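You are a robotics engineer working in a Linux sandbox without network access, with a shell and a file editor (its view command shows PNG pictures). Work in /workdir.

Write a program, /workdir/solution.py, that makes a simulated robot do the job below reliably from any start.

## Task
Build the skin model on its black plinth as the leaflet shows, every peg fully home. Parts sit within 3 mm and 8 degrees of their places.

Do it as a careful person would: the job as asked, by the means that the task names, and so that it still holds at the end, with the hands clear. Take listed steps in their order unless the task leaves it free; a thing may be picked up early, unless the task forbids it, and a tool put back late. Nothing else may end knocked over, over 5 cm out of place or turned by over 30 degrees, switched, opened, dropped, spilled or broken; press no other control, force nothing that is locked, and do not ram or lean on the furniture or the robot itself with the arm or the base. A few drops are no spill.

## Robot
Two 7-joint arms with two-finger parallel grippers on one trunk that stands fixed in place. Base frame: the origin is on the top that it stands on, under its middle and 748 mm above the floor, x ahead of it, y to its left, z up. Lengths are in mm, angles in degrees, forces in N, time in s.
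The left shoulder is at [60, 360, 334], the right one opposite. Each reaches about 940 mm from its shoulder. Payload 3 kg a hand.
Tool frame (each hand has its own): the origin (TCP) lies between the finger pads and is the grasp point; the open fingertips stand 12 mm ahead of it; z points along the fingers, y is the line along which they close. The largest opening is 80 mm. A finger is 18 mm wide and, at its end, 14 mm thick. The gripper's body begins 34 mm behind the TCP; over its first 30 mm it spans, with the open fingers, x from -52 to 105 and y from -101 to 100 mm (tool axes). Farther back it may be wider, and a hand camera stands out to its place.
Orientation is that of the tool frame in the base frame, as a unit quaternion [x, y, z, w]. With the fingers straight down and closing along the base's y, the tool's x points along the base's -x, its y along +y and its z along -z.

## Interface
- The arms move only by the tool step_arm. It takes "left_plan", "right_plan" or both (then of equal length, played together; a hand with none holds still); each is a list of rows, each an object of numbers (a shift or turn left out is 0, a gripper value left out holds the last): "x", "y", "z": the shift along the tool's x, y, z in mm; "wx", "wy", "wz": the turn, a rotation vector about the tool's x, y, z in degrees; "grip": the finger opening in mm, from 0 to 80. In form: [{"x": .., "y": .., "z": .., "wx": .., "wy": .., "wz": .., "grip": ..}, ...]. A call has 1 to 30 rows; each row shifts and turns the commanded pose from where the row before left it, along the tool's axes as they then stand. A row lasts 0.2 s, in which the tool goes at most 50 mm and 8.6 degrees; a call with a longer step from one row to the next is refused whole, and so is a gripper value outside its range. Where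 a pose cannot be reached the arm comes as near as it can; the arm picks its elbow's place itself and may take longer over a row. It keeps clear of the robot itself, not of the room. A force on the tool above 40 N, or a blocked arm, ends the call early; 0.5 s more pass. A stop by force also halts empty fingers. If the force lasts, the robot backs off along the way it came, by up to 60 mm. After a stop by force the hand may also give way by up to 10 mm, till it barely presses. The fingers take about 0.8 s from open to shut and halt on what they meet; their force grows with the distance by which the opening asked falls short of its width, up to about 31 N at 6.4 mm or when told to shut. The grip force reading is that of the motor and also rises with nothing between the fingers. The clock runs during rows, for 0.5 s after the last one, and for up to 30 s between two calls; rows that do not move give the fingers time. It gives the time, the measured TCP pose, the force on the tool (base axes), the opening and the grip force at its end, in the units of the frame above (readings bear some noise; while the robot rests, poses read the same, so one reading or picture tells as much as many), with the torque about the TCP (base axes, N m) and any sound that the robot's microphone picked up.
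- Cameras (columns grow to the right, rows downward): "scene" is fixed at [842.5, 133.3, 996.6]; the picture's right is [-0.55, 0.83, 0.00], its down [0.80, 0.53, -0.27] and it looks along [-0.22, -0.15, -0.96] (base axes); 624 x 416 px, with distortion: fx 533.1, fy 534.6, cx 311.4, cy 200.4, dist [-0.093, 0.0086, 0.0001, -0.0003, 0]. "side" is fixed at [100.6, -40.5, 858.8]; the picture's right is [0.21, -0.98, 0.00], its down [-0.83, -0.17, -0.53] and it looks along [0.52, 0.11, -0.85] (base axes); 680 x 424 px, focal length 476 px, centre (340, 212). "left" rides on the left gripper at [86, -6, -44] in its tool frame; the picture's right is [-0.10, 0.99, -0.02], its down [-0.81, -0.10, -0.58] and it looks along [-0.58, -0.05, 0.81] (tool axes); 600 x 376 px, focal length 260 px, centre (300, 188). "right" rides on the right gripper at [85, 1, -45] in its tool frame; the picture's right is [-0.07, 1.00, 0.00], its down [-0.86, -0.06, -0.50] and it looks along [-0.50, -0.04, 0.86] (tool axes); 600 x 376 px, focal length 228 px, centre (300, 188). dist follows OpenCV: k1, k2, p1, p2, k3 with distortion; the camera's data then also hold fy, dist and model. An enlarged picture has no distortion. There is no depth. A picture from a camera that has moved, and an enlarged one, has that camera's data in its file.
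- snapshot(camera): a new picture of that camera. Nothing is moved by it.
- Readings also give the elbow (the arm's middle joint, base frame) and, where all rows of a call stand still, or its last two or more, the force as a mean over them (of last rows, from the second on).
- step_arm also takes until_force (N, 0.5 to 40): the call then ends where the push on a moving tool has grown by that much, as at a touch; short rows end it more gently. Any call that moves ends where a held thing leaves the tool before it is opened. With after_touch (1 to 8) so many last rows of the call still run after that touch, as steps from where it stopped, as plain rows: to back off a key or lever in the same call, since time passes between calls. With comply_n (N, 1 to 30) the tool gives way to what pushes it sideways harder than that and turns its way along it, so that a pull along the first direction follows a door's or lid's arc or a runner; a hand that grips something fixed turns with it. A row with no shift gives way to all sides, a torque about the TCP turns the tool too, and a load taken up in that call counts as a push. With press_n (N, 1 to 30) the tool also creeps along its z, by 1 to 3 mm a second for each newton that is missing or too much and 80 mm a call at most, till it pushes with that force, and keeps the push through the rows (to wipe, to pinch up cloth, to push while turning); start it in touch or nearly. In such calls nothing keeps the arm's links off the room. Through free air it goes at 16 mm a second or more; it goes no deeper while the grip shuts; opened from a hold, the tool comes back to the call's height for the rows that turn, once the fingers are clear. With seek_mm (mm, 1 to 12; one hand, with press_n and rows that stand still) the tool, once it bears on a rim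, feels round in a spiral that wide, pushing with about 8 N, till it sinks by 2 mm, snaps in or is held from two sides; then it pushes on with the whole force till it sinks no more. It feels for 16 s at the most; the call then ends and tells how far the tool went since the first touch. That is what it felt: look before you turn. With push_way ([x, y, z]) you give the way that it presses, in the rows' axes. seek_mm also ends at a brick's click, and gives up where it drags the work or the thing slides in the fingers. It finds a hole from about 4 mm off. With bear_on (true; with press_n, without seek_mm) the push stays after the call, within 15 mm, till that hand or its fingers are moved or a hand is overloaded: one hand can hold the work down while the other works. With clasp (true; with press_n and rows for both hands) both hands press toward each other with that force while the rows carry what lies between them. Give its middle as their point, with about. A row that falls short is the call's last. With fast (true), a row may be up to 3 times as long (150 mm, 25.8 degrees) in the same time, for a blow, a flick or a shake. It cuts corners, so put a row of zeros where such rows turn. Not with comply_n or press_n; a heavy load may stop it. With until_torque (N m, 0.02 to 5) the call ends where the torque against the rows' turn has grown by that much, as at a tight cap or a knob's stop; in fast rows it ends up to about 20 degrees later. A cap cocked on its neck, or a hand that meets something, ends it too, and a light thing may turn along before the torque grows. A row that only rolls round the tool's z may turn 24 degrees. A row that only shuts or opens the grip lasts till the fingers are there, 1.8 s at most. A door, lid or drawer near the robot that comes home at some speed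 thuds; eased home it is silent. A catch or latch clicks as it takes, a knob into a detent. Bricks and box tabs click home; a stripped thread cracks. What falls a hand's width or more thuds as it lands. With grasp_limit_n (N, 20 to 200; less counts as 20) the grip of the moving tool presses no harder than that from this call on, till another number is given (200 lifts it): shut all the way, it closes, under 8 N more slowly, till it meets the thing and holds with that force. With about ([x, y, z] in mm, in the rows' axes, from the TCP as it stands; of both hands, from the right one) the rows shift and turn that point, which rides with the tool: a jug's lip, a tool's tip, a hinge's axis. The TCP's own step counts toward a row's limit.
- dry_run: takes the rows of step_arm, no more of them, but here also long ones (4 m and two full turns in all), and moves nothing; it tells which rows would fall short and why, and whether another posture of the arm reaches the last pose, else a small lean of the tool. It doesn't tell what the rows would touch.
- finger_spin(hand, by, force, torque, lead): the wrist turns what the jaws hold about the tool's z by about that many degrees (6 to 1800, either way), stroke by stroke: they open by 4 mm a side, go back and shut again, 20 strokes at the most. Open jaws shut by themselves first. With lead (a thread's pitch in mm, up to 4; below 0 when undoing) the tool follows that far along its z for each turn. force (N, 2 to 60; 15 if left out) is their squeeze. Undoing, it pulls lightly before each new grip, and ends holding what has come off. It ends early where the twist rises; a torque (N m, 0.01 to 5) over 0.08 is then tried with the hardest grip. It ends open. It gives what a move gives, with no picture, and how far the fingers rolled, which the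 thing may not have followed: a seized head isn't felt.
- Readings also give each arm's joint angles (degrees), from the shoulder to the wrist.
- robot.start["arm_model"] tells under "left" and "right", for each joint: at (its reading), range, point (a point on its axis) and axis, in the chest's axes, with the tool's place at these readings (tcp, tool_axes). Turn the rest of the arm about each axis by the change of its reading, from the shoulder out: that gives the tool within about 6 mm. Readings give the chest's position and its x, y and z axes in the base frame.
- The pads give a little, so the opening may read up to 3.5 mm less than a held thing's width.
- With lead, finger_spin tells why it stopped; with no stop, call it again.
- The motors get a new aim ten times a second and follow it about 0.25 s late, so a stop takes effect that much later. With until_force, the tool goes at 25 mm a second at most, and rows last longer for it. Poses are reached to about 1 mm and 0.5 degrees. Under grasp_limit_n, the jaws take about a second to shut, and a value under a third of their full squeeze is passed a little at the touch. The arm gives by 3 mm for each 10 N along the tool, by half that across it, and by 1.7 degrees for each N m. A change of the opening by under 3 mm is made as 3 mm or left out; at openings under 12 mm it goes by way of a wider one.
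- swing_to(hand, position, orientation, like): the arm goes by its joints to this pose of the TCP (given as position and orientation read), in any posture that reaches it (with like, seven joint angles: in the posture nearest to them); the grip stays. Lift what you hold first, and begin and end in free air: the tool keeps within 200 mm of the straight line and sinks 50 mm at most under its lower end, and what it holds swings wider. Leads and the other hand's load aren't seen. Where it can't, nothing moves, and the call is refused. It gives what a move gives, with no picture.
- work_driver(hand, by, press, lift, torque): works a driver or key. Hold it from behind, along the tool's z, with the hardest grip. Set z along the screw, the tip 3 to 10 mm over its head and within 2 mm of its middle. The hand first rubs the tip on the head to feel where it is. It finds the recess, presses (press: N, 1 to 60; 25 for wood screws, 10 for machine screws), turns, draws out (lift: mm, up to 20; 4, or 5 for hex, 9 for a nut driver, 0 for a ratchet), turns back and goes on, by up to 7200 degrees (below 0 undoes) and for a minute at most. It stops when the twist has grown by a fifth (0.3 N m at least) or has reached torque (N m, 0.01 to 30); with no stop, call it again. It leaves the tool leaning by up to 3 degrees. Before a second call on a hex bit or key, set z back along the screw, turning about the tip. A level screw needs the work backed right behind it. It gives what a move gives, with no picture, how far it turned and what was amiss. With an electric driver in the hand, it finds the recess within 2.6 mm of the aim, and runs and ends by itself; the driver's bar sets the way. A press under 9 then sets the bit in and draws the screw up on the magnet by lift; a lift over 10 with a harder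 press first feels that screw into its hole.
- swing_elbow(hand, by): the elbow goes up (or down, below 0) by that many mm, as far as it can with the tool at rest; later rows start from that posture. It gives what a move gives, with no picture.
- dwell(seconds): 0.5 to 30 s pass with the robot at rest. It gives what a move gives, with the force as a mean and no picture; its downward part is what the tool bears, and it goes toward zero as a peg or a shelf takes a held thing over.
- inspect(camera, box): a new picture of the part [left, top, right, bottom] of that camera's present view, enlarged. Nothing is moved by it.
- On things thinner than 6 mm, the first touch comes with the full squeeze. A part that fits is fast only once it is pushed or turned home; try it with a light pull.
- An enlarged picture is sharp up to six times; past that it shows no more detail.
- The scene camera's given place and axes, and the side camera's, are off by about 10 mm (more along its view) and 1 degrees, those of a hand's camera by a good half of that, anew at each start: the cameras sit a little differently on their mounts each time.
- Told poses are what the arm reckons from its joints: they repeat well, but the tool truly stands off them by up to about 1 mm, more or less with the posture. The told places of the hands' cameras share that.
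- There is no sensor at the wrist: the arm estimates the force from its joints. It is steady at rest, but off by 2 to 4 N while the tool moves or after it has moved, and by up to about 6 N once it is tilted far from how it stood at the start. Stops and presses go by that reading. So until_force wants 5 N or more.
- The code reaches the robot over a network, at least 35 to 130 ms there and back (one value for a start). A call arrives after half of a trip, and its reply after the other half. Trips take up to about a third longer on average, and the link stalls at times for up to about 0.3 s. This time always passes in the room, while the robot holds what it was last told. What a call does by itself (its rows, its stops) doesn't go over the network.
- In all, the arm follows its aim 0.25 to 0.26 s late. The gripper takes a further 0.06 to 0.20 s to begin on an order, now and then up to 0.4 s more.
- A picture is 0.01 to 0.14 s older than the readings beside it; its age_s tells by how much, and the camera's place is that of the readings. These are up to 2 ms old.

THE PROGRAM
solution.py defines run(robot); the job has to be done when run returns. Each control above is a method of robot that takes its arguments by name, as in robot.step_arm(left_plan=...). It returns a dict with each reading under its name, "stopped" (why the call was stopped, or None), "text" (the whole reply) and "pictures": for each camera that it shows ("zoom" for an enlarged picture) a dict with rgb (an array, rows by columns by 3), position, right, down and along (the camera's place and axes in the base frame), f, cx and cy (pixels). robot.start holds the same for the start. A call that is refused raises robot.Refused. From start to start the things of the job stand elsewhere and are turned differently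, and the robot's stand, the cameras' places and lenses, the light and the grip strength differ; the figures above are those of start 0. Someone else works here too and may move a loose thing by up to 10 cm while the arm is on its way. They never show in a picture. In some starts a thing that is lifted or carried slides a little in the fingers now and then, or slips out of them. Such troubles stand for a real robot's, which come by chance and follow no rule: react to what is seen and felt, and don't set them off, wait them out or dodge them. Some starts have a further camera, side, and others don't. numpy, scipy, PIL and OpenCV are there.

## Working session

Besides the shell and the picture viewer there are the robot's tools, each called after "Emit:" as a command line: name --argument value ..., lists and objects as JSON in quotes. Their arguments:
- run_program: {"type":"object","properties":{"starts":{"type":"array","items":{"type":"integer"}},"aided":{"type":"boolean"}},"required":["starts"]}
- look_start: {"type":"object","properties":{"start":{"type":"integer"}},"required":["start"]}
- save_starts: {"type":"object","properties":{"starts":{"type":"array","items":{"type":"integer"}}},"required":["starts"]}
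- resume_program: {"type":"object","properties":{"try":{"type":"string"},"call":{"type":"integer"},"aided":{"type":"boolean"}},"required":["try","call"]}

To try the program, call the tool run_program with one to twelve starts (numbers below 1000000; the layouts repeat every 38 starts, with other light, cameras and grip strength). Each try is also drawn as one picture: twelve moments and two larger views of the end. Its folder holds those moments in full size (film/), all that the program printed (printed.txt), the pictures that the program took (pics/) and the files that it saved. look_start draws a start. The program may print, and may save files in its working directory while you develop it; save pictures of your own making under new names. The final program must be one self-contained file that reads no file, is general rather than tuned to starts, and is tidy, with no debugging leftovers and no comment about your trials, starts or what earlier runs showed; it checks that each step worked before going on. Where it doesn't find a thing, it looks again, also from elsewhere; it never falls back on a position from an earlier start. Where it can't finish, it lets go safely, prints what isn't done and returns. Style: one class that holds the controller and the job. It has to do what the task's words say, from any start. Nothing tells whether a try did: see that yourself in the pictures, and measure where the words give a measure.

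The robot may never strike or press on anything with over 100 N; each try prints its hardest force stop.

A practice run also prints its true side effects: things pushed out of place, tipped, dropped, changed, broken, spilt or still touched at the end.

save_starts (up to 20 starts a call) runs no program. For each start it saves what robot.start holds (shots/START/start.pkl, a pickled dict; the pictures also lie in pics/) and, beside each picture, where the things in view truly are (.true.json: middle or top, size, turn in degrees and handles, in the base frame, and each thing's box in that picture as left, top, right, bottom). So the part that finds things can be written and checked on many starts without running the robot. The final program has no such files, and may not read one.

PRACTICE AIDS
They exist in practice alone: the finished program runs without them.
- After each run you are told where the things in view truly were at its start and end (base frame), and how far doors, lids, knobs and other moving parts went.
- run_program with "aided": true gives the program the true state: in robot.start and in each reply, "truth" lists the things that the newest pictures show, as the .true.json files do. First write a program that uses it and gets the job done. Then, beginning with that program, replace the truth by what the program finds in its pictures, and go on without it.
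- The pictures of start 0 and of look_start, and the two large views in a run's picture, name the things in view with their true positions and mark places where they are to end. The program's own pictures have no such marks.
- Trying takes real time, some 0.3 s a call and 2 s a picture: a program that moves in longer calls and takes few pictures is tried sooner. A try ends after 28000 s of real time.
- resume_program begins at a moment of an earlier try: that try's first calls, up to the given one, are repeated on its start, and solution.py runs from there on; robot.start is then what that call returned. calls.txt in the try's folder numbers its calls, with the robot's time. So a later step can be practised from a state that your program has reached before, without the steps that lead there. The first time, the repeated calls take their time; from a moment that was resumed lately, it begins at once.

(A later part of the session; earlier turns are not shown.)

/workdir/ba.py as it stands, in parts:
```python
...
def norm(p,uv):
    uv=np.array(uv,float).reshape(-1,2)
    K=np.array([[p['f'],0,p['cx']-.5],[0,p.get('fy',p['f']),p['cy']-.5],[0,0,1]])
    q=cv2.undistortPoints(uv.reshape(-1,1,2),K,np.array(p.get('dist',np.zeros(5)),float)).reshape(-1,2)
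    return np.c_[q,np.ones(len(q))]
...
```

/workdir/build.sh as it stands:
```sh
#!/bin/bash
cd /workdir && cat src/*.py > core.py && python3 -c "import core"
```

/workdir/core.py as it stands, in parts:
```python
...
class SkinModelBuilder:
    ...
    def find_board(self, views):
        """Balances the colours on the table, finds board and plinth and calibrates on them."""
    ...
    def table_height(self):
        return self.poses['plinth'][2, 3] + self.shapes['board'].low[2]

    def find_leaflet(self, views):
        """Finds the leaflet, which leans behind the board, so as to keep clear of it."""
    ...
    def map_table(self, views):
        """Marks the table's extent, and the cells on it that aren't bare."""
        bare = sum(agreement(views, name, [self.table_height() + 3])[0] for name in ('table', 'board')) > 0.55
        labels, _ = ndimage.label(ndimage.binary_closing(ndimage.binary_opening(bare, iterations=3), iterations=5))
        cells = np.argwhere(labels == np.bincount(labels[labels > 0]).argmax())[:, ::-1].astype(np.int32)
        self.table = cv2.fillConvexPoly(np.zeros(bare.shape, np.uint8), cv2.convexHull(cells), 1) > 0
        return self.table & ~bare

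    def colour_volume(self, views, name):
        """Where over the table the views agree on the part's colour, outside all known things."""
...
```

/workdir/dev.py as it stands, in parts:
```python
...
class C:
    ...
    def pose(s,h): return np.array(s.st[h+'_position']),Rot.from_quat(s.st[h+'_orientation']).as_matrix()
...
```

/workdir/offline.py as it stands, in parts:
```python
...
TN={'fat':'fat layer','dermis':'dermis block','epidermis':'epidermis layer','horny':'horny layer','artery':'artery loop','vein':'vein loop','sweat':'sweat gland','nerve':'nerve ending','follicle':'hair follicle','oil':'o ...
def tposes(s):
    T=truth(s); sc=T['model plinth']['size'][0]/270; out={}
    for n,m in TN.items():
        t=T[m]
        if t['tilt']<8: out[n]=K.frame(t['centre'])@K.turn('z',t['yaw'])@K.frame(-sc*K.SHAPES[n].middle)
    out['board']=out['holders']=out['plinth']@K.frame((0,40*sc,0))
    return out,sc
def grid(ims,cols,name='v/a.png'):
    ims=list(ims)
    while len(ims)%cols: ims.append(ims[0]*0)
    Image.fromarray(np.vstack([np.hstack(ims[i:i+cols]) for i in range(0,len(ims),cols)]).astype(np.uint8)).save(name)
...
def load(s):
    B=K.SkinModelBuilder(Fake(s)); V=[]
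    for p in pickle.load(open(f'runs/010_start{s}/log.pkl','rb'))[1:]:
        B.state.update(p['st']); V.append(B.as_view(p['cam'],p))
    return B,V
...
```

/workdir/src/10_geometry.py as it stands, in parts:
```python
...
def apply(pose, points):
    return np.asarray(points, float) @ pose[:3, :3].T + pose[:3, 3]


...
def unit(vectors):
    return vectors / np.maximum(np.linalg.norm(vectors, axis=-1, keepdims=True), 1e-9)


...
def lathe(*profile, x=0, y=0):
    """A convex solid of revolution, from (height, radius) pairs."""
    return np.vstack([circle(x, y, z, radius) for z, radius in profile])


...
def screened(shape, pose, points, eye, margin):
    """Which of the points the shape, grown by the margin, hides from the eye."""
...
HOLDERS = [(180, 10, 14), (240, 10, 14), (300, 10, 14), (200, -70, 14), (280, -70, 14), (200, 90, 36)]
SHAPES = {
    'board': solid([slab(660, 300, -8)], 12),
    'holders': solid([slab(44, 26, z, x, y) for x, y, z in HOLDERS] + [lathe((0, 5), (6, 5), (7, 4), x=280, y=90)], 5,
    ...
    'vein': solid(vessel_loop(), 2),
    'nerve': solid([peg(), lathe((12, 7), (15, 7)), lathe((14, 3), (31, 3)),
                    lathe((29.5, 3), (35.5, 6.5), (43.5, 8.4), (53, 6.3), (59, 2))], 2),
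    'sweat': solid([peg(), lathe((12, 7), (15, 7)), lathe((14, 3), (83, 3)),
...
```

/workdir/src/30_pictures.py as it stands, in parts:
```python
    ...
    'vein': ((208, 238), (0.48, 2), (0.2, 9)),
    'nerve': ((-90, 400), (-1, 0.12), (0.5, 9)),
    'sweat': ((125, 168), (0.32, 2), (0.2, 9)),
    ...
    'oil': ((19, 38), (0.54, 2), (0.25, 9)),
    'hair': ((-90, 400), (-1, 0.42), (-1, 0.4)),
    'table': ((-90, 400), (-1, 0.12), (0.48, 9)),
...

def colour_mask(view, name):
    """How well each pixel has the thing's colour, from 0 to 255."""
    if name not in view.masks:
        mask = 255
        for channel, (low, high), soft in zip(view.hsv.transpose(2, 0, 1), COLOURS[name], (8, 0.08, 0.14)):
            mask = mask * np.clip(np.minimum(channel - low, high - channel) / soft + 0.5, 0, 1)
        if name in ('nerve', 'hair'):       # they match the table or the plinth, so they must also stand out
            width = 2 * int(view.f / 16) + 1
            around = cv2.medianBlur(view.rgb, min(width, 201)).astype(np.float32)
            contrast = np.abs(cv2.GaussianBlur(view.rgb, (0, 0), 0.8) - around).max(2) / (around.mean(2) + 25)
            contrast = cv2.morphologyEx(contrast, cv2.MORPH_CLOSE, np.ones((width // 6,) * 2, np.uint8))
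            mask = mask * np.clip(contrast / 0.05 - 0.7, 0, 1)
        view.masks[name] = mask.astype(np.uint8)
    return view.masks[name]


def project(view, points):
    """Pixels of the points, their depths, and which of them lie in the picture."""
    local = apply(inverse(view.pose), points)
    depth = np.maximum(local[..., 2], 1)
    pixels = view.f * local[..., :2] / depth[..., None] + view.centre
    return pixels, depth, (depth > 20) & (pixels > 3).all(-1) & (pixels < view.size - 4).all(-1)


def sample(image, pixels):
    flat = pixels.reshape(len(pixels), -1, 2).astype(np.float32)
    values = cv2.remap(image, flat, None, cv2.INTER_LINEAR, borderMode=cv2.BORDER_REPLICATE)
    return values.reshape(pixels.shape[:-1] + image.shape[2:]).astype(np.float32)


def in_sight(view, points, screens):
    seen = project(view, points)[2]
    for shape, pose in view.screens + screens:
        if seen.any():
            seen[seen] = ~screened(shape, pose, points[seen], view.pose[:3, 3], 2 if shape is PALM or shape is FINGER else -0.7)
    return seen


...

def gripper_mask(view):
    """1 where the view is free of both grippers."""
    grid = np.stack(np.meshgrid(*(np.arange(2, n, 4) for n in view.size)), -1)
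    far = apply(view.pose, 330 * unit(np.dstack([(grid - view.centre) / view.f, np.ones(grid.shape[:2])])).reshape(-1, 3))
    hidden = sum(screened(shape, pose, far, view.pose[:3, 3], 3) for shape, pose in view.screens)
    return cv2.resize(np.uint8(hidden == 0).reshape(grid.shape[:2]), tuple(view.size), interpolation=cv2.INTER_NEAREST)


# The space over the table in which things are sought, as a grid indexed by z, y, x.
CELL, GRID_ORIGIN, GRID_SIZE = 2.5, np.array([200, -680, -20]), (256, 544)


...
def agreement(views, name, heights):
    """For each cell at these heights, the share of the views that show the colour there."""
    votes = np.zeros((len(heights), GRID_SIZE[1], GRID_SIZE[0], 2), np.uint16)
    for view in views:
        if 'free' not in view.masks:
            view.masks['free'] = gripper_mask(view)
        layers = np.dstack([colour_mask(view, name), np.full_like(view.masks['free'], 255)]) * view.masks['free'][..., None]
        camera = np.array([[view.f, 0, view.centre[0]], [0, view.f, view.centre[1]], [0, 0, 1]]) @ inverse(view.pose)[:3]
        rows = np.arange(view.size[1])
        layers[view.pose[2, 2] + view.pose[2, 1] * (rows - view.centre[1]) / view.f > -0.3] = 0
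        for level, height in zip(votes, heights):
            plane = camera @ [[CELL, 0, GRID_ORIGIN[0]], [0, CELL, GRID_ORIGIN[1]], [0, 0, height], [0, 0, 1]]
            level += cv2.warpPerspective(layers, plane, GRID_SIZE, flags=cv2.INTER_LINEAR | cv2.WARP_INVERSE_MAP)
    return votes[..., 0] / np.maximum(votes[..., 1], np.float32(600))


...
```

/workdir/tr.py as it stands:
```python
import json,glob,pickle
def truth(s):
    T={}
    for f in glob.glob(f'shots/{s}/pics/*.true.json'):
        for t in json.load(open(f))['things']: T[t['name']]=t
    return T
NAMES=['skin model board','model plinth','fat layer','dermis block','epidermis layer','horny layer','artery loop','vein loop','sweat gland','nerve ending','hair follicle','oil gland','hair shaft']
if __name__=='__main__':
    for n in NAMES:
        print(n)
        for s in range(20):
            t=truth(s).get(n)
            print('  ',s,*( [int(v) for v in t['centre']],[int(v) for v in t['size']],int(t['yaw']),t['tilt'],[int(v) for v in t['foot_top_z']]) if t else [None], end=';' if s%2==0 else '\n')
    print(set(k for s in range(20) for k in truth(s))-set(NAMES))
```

View /workdir/v/a.png

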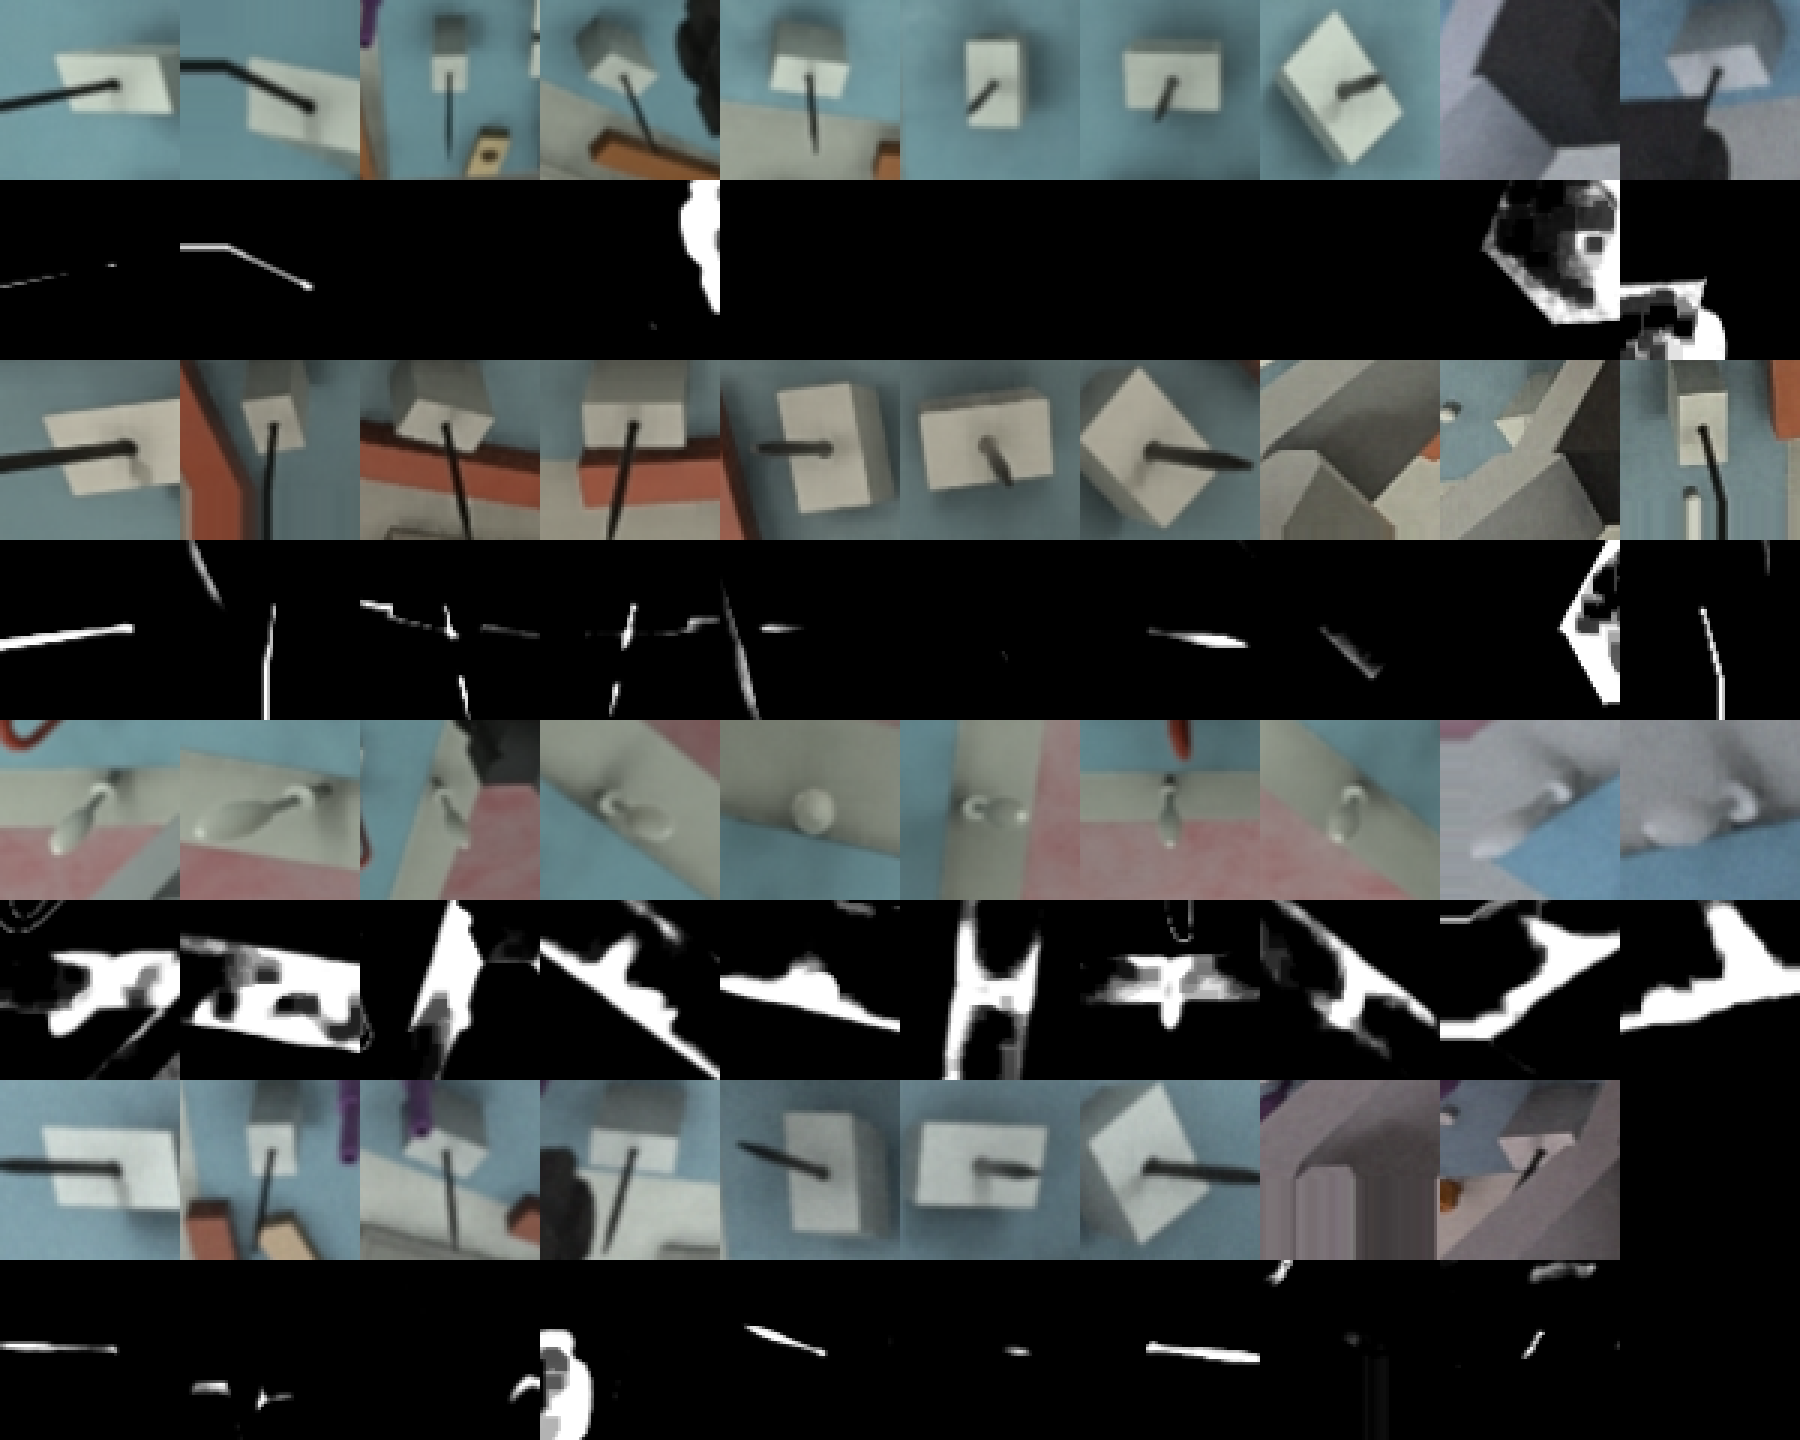

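```bash
cd /workdir && python3 - <<'E'
p='src/30_pictures.py'; s=open(p).read()
a=s.index("        if name in ('nerve', 'hair'):"); b=s.index("        view.masks[name] = mask")
s=s[:a]+'''        brightness, width = view.hsv[..., 2], 2 * int(view.f / 32) + 1
        if name == 'hair':          # a thin streak that is darker than both its sides
            beside = cv2.morphologyEx(brightness, cv2.MORPH_CLOSE, np.ones((width, width), np.uint8))
            mask = mask * np.clip((0.85 - brightness / (beside + 1e-3)) / 0.15, 0, 1)
        if name == 'nerve':         # as pale as the table, but shaded otherwise or amid other colours
            pale = cv2.blur(mask / 255, (3 * width, 3 * width))
            usual = cv2.blur(mask / 255 * brightness, (3 * width, 3 * width)) / (pale + 1e-3)
            contrast = np.maximum(abs(brightness - usual) / 0.035 - 0.7, (0.3 - pale) / 0.1) * mask / 255
            contrast = cv2.morphologyEx(contrast, cv2.MORPH_CLOSE, np.ones((width // 3, width // 3), np.uint8))
            mask = mask * np.clip(contrast, 0, 1)
'''+s[b:]
s=s.replace("'hair': ((-90, 400), (-1, 0.42), (-1, 0.4))","'hair': ((-90, 400), (-1, 0.45), (-1, 0.75))")
s=s.replace("'nerve': ((-90, 400), (-1, 0.12), (0.5, 9))","'nerve': ((-90, 400), (-1, 0.15), (0.5, 9))")
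open(p,'w').write(s)
E
./build.sh; cat > t2.py <<'E'
from offline import *
import sys
ims=[]
for s,n in ((12,'hair'),(7,'nerve'),(12,'nerve'),(3,'nerve'),(4,'nerve'),(6,'nerve')):
    B,V=load(s); T=truth(s); B.find_board(V)
    c=np.array(T[TN[n]]['centre']); row=[];row2=[]
    for v in V:
        q,d,ok=K.project(v,c[None])
        if K.in_sight(v,c[None],[])[0] and len(row)<10:
            cut=lambda im: cv2.resize(cv2.getRectSubPix(im,(60,60),tuple(map(float,q[0]))),None,fx=2,fy=2,interpolation=cv2.INTER_NEAREST)
            row.append(cut(v.rgb)); row2.append(cut(np.dstack([K.colour_mask(v,n)]*3)))
    row+= [row[0]*0]*(10-len(row)); row2+=[row[0]*0]*(10-len(row2)); ims+=row+row2
grid(ims,10)
E
python3 t2.py
```

```text
(no output)
```

View /workdir/v/a.png

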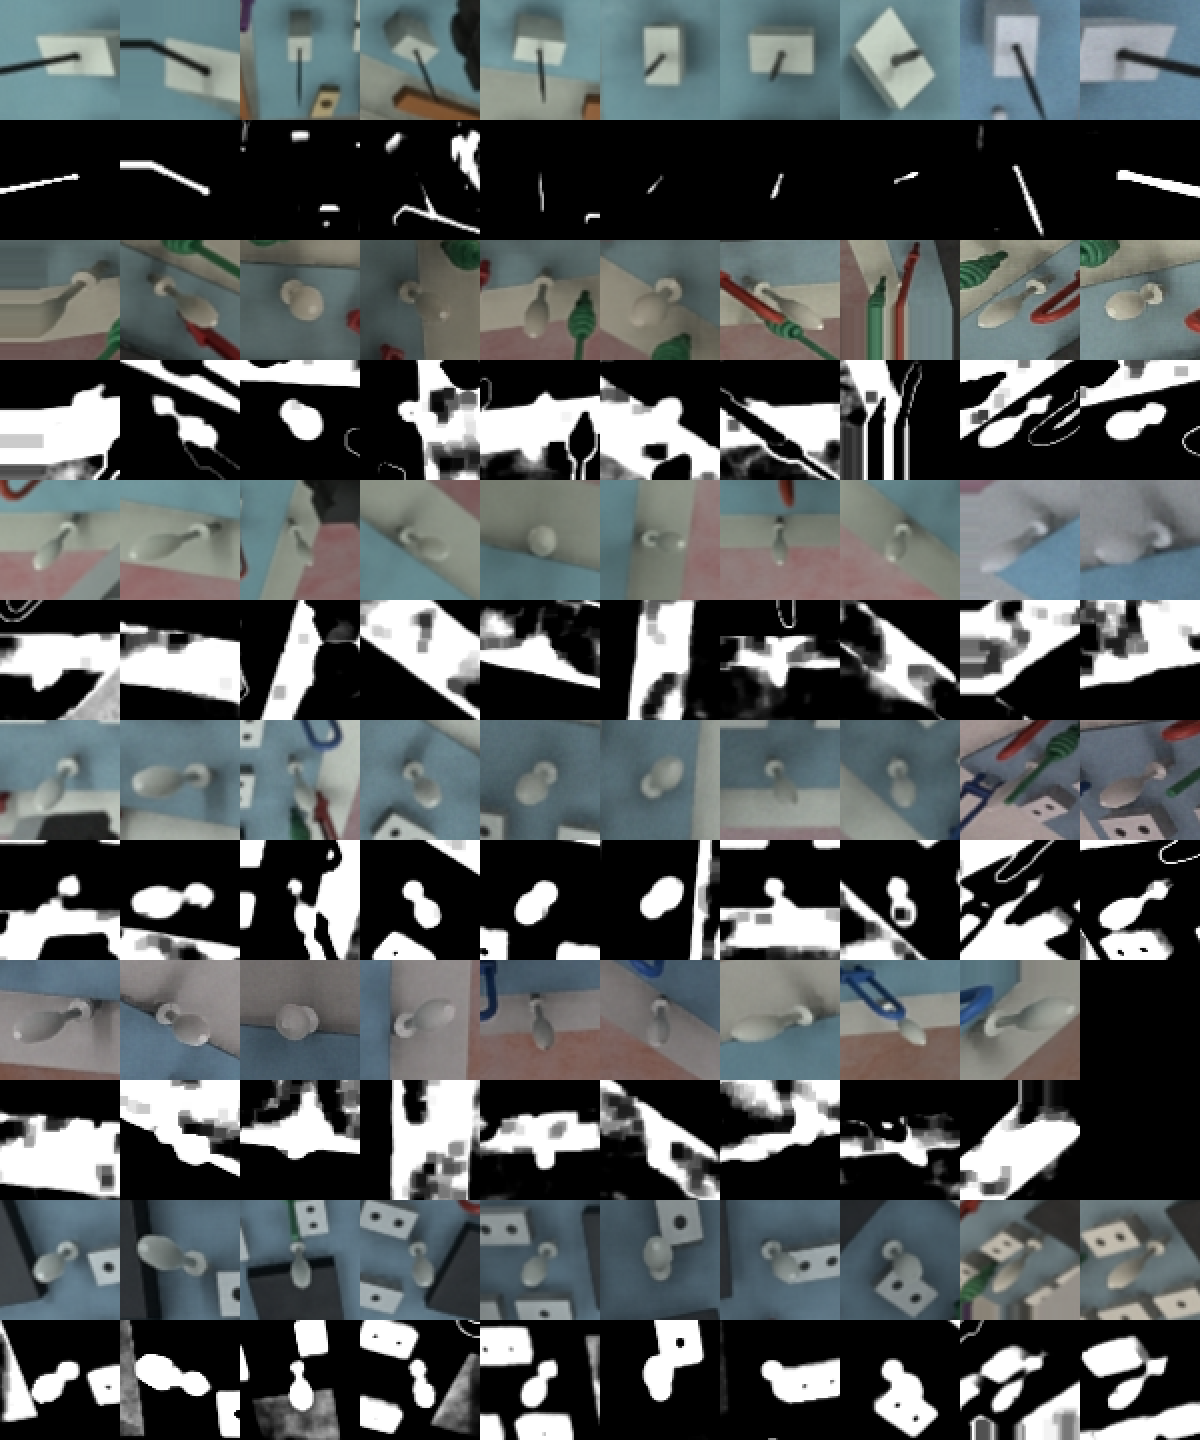

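```bash
cd /workdir && python3 - <<'E'
p='src/30_pictures.py'; s=open(p).read()
a=s.index("        if name == 'nerve':"); b=s.index("        view.masks[name] = mask")
s=s[:a]+'''        if name == 'nerve':         # as pale as the table, but never far from an edge
            mask = mask * cv2.dilate(np.uint8(np.linalg.norm(grain(view), axis=2) > 0.45), np.ones((width, width), np.uint8))
'''+s[b:]
s=s.replace('''def colour_mask(view, name):''','''def grain(view):
    """For each pixel, the direction across the edge there as a vector at twice its angle, up to 1 long."""
    if 'grain' not in view.masks:
        size = view.f / 250
        tones = cv2.GaussianBlur(view.tones, (0, 0), 0.7 * size)
        down, right = np.array(np.gradient(tones, axis=(0, 1))) / tones[..., :1] * np.float32(size)
        doubled = np.dstack([(right ** 2 - down ** 2).sum(2), 2 * (right * down).sum(2)])
        doubled /= np.linalg.norm(doubled, axis=2, keepdims=True) + np.float32(0.012 ** 2)
        view.masks['grain'] = cv2.GaussianBlur(doubled, (0, 0), 0.5 * size)
    return view.masks['grain']


def colour_mask(view, name):''')
s=s.replace('''def gripper_mask(view):''','''def outline_match(views, profile, places, axis):
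    """How well the views show a turned shape's outline, given as (height, radius) pairs, at each place."""
    total, count = np.zeros(len(places)), np.full(len(places), 2.0)
    (height, radius), (rise, swell) = np.float32((profile[1:] + profile[:-1]).T / 2), np.float32(np.diff(profile, axis=0).T)
    for view in views:
        pixels, _, seen = project(view, places)
        seen[seen] = gripper_mask(view)[tuple(pixels[seen, ::-1].astype(int).T)]
        for chunk in np.array_split(np.flatnonzero(seen), seen.sum() // 20000 + 1) if seen.any() else ():
            side = unit(np.cross(axis, places[chunk] - view.pose[:3, 3]))
            up, out = (np.complex64((project(view, places[chunk] + way)[0] - pixels[chunk]) @ [[1], [1j]]) for way in (axis, side))
            for way in (out, -out):
                spots, run = np.complex64(pixels[chunk] @ [[1], [1j]]) + height * up + radius * way, rise * up + swell * way
                edges = sample(grain(view), np.dstack([spots.real, spots.imag])).view(np.complex64)[..., 0]
                total[chunk] -= (edges * run.conj() / run).real.mean(1) / 2
        count += seen
    return total / count


def gripper_mask(view):''')
a=s.index('def gripper_mask'); b=s.index('# The space over')
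s=s[:a]+'''def gripper_mask(view):
    """1 where the view is free of both grippers."""
    if 'free' not in view.masks:
        grid = np.stack(np.meshgrid(*(np.arange(2, n, 4) for n in view.size)), -1)
        rays = unit(np.dstack([(grid - view.centre) / view.f, np.ones(grid.shape[:2])])).reshape(-1, 3)
        hidden = sum(screened(shape, pose, apply(view.pose, 330 * rays), view.pose[:3, 3], 3) for shape, pose in view.screens)
        view.masks['free'] = cv2.resize(np.uint8(hidden == 0).reshape(grid.shape[:2]), tuple(view.size))
    return view.masks['free']


'''+s[b:]
s=s.replace('''        if 'free' not in view.masks:
            view.masks['free'] = gripper_mask(view)
        layers = np.dstack([colour_mask(view, name), np.full_like(view.masks['free'], 255)]) * view.masks['free'][..., None]
''','''        layers = np.dstack([colour_mask(view, name) * gripper_mask(view), 255 * gripper_mask(view)])
''')
s=s.replace("(-1, 0.45), (-1, 0.75))","(-1, 0.45), (-1, 0.85))")
open(p,'w').write(s)
p='src/10_geometry.py'; s=open(p).read()
s=s.replace('''SHAPES = {
''','''NERVE_OUTLINE = np.array([(17, 3), (23, 3), (29.5, 3), (32, 4.7), (35.5, 6.5), (39.5, 7.8), (43.5, 8.3), (48, 7.9),
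                          (53, 6.3), (56.5, 4.3), (59, 1.5)])
SHAPES = {
''')
s=s.replace('''lathe((14, 3), (31, 3)),
                    lathe((29.5, 3), (35.5, 6.5), (43.5, 8.4), (53, 6.3), (59, 2))], 2),''','''lathe((14, 3), (31, 3)), lathe(*NERVE_OUTLINE[2:])], 2),''')
open(p,'w').write(s)
E
./build.sh; cat > t2.py <<'E'
from offline import *
import sys
for s in (3,4,6,7,10,11,12,16):
    B,V=load(s); T=truth(s); B.find_board(V);B.find_leaflet(V); B.map_table(V)
    tp,sc=tposes(s); t=time.time(); vol=B.colour_volume(V,'nerve'); pl=np.argwhere(vol>.4)[:,::-1]*K.CELL+K.GRID_ORIGIN-[0,0,43*sc]; t1=time.time()
    m=K.outline_match(V,K.NERVE_OUTLINE*sc,pl,np.array([0,0,1.])); d=np.linalg.norm(pl-tp['nerve'][:3,3],axis=1)
    print(s,len(pl),pl[m.argmax()]-tp['nerve'][:3,3],m[d<4].max().round(2),m[d>25].max().round(2),pl[d>25][m[d>25].argmax()],vol[tuple(((K.apply(tp['nerve'],(0,0,43*sc))-K.GRID_ORIGIN)/K.CELL).round().astype(int)[::-1])],round(t1-t,1),round(time.time()-t1,1))
E
python3 t2.py
```

```text
3 2014335 [-1.   1.   3.2] 0.38 0.32 [265.    40.    12.64] 0.99288255 1.4 8.9
4 1263790 [-286.    48.5   18. ] 0.34 0.36 [405.   242.5   13.59] 1.0 1.3 5.2
6 1090215 [-260.   -194.5     7.15] 0.33 0.38 [275.    42.5    9.07] 1.0 1.4 5.0
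7 1797430 [-378.5   41.5   14.3] 0.33 0.41 [297.5   92.5   20.46] 1.0 1.5 7.6
10 1644580 [-229.  -185.5   25.5] 0.31 0.36 [250.   127.5   25.19] 1.0 1.4 7.5
11 1035873 [ 197.5  -212.5     1.95] 0.36 0.4 [692.5   22.5    7.53] 0.9826467 1.3 4.6
12 1494035 [-0.5  -1.    0.55] 0.3 0.29 [325.    95.    11.25] 1.0 1.5 6.5
16 1355084 [1.   1.5  2.55] 0.4 0.37 [270.   167.5   -0.34] 1.0 1.4 6.4
```

```bash
cd /workdir && python3 - <<'E'
p='src/30_pictures.py'; s=open(p).read()
s=s.replace('''        doubled /= np.linalg.norm(doubled, axis=2, keepdims=True) + np.float32(0.012 ** 2)
        view.masks['grain'] = cv2.GaussianBlur(doubled, (0, 0), 0.5 * size)
''','''        slope = np.linalg.norm(doubled, axis=2) ** 0.5
        crest = slope - cv2.morphologyEx(slope, cv2.MORPH_OPEN, np.ones((2 * int(1.5 * size) + 1,) * 2, np.uint8))
        view.masks['grain'] = unit(doubled) * np.minimum(3 * crest / (slope + np.float32(0.025)), 1)[..., None]
''')
open(p,'w').write(s)
E
./build.sh; cat > t3.py <<'E'
from offline import *
ims=[]
for s,i in ((12,3),(4,4)):
    B,V=load(s); B.find_board(V); v=V[i]
    ims+=[v.rgb,np.dstack([np.linalg.norm(K.grain(v),axis=2)*255]*3),np.dstack([K.colour_mask(v,'nerve')]*3)]
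grid(ims,3)
E
python3 t3.py
```

```text
(no output)
```

View /workdir/v/a.png

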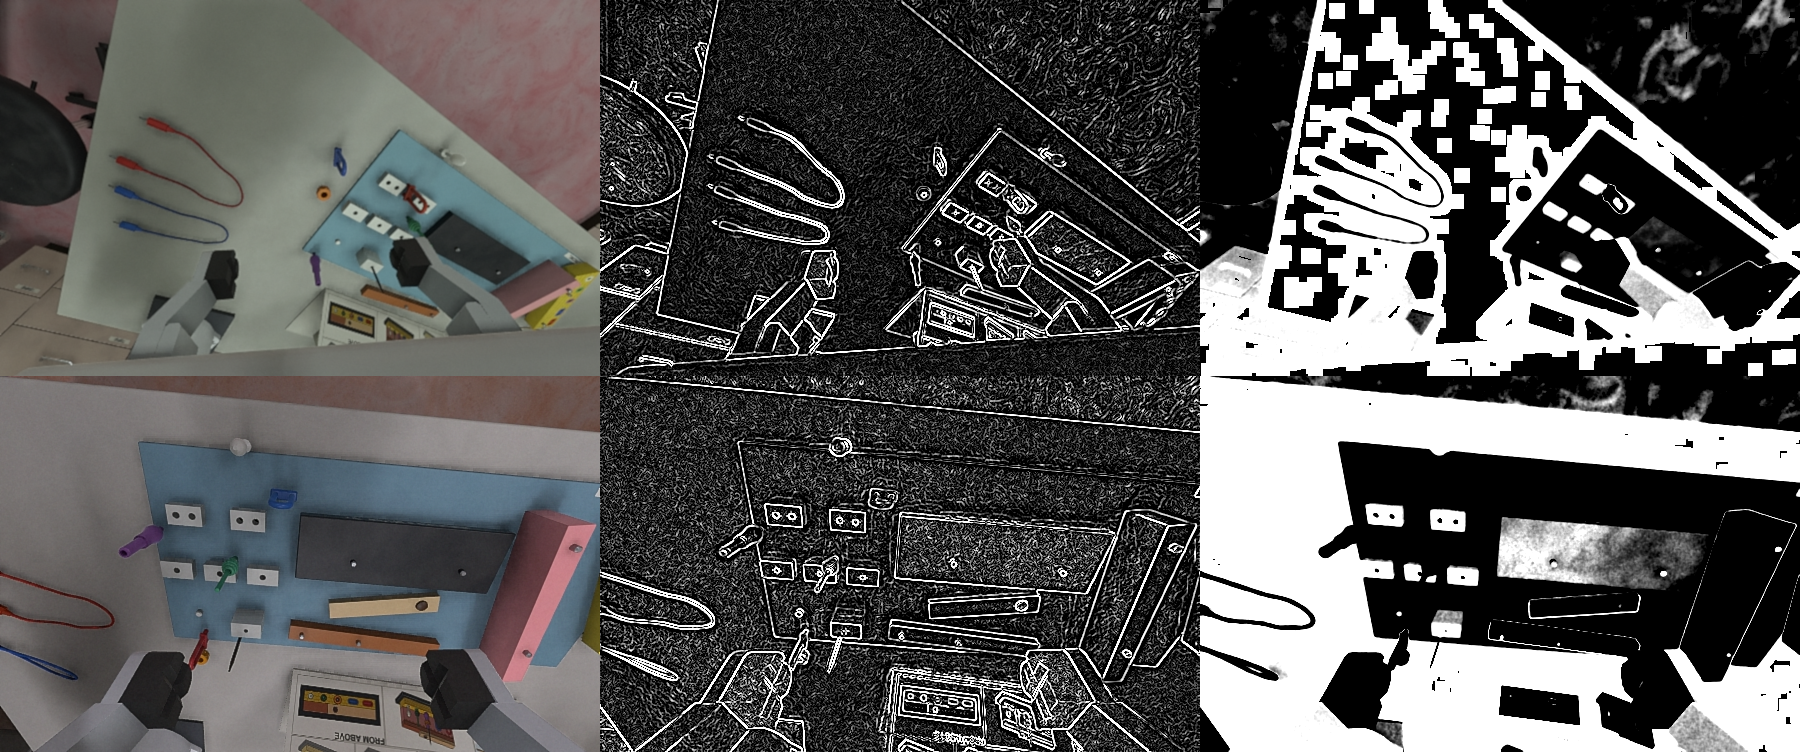

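```bash
cd /workdir && python3 - <<'E'
p='src/30_pictures.py'; s=open(p).read()
s=s.replace('''np.minimum(3 * crest / (slope + np.float32(0.025)), 1)[..., None]''','''np.clip(3 * (crest - 0.7 * np.median(slope)) / (slope + 0.02), 0, 1)[..., None]''')
s=s.replace('''            mask = mask * cv2.dilate(np.uint8(np.linalg.norm(grain(view), axis=2) > 0.45), np.ones((width, width), np.uint8))''','''            edges = np.linalg.norm(cv2.GaussianBlur(grain(view), (0, 0), width / 16), axis=2) > 0.3
            mask = mask * cv2.dilate(np.uint8(edges), np.ones((width, width), np.uint8))''')
a=s.index('def outline_match'); b=s.index('def gripper_mask')
s=s[:a]+'''def outline_match(views, profile, places, axis):
    """How well the views show a turned shape's outline, given as (height, radius) pairs, at each place."""
    total, count = np.zeros(len(places)), np.full(len(places), 1.5)
    height, radius = np.float32(profile[1:] + profile[:-1]).T / 2
    rise, swell = np.float32(profile[1:] - profile[:-1]).T
    for view in views:
        pixels, _, seen = project(view, places)
        seen[seen] = gripper_mask(view)[tuple(pixels[seen, ::-1].astype(int).T)]
        for chunk in np.array_split(np.flatnonzero(seen), seen.sum() // 20000 + 1) if seen.any() else ():
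            side = np.cross(axis, unit(places[chunk] - view.pose[:3, 3]))
            centre, up, out = (np.complex64(project(view, places[chunk] + way)[0] @ [[1], [1j]]) for way in (0, axis, unit(side)))
            flanks = []
            for way in (out - centre, centre - out):
                spots, run = centre + height * (up - centre) + radius * way, rise * (up - centre) + swell * way
                edges = sample(grain(view), np.dstack([spots.real, spots.imag])).view(np.complex64)[..., 0]
                flanks.append(-(edges * np.exp(-2j * np.angle(run))).real)
            weight = np.linalg.norm(side, axis=1)
            total[chunk] += weight * (np.minimum(*flanks) + sum(flanks)).mean(1) / 3
            count[chunk] += weight
    return total / count


'''+s[b:]
open(p,'w').write(s)
E
./build.sh; cat > t2.py <<'E'
from offline import *
import sys
for s in map(int,sys.argv[1:]):
    B,V=load(s); T=truth(s); B.find_board(V);B.find_leaflet(V); B.map_table(V)
    tp,sc=tposes(s); t=time.time(); vol=B.colour_volume(V,'nerve'); pl=np.argwhere(vol>.5)[:,::-1]*K.CELL+K.GRID_ORIGIN; t1=time.time(); c=K.apply(tp['nerve'],(0,0,43*sc))
    m=K.outline_match(V,(K.NERVE_OUTLINE-[43,0])*sc,pl,np.array([0,0,1.])); d=np.linalg.norm(pl-c,axis=1); o=(d>25)&(abs(pl[:,2]-B.table_height()-47*sc)<7)
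    print(s,len(pl),pl[m.argmax()]-c,m[d<4].max().round(2),m[d>25].max().round(2),pl[d>25][m[d>25].argmax()],m[o].max().round(2),vol[tuple(((c-K.GRID_ORIGIN)/K.CELL).round().astype(int)[::-1])],round(t1-t,1),round(time.time()-t1,1))
E
cat > par.sh <<'E'
#!/bin/bash
export OMP_NUM_THREADS=1 OPENBLAS_NUM_THREADS=1
f=$1; shift; printf '%s\n' "$@" | xargs -P2 -I{} sh -c "python3 $f {} > /tmp/par_{}.txt 2>&1"; for s in "$@"; do cat /tmp/par_$s.txt; done
E
chmod +x par.sh; ./par.sh t2.py 3 4 6 7 10 11 12 16
```

```text
3 334468 [-1.   1.   0.7] 0.22 0.14 [270.   40.   42.5] 0.14 0.99288255 1.5 2.3
4 249245 [-1.   1.   0.5] 0.26 0.22 [405. 245.  50.] 0.13 1.0 1.5 1.8
6 326708 [ 0.   -2.    2.15] 0.27 0.16 [280.   40.   42.5] 0.16 1.0 1.6 2.3
7 285613 [1.5 1.5 1.8] 0.26 0.2 [ 517.5 -670.    92.5] 0.17 1.0 1.4 2.0
10 314754 [ 1.  -0.5  0.5] 0.22 0.16 [247.5 280.   32.5] 0.16 1.0 1.5 2.3
11 357065 [0.   0.   4.45] 0.29 0.25 [692.5  22.5  45. ] 0.25 0.9826467 1.6 2.7
12 253219 [-0.5  -1.    0.55] 0.22 0.15 [ 270.  -282.5  112.5] 0.12 1.0 1.5 2.0
16 330881 [ 1.   -1.    2.55] 0.24 0.2 [252.5  65.  122.5] 0.19 1.0 1.5 2.4
```

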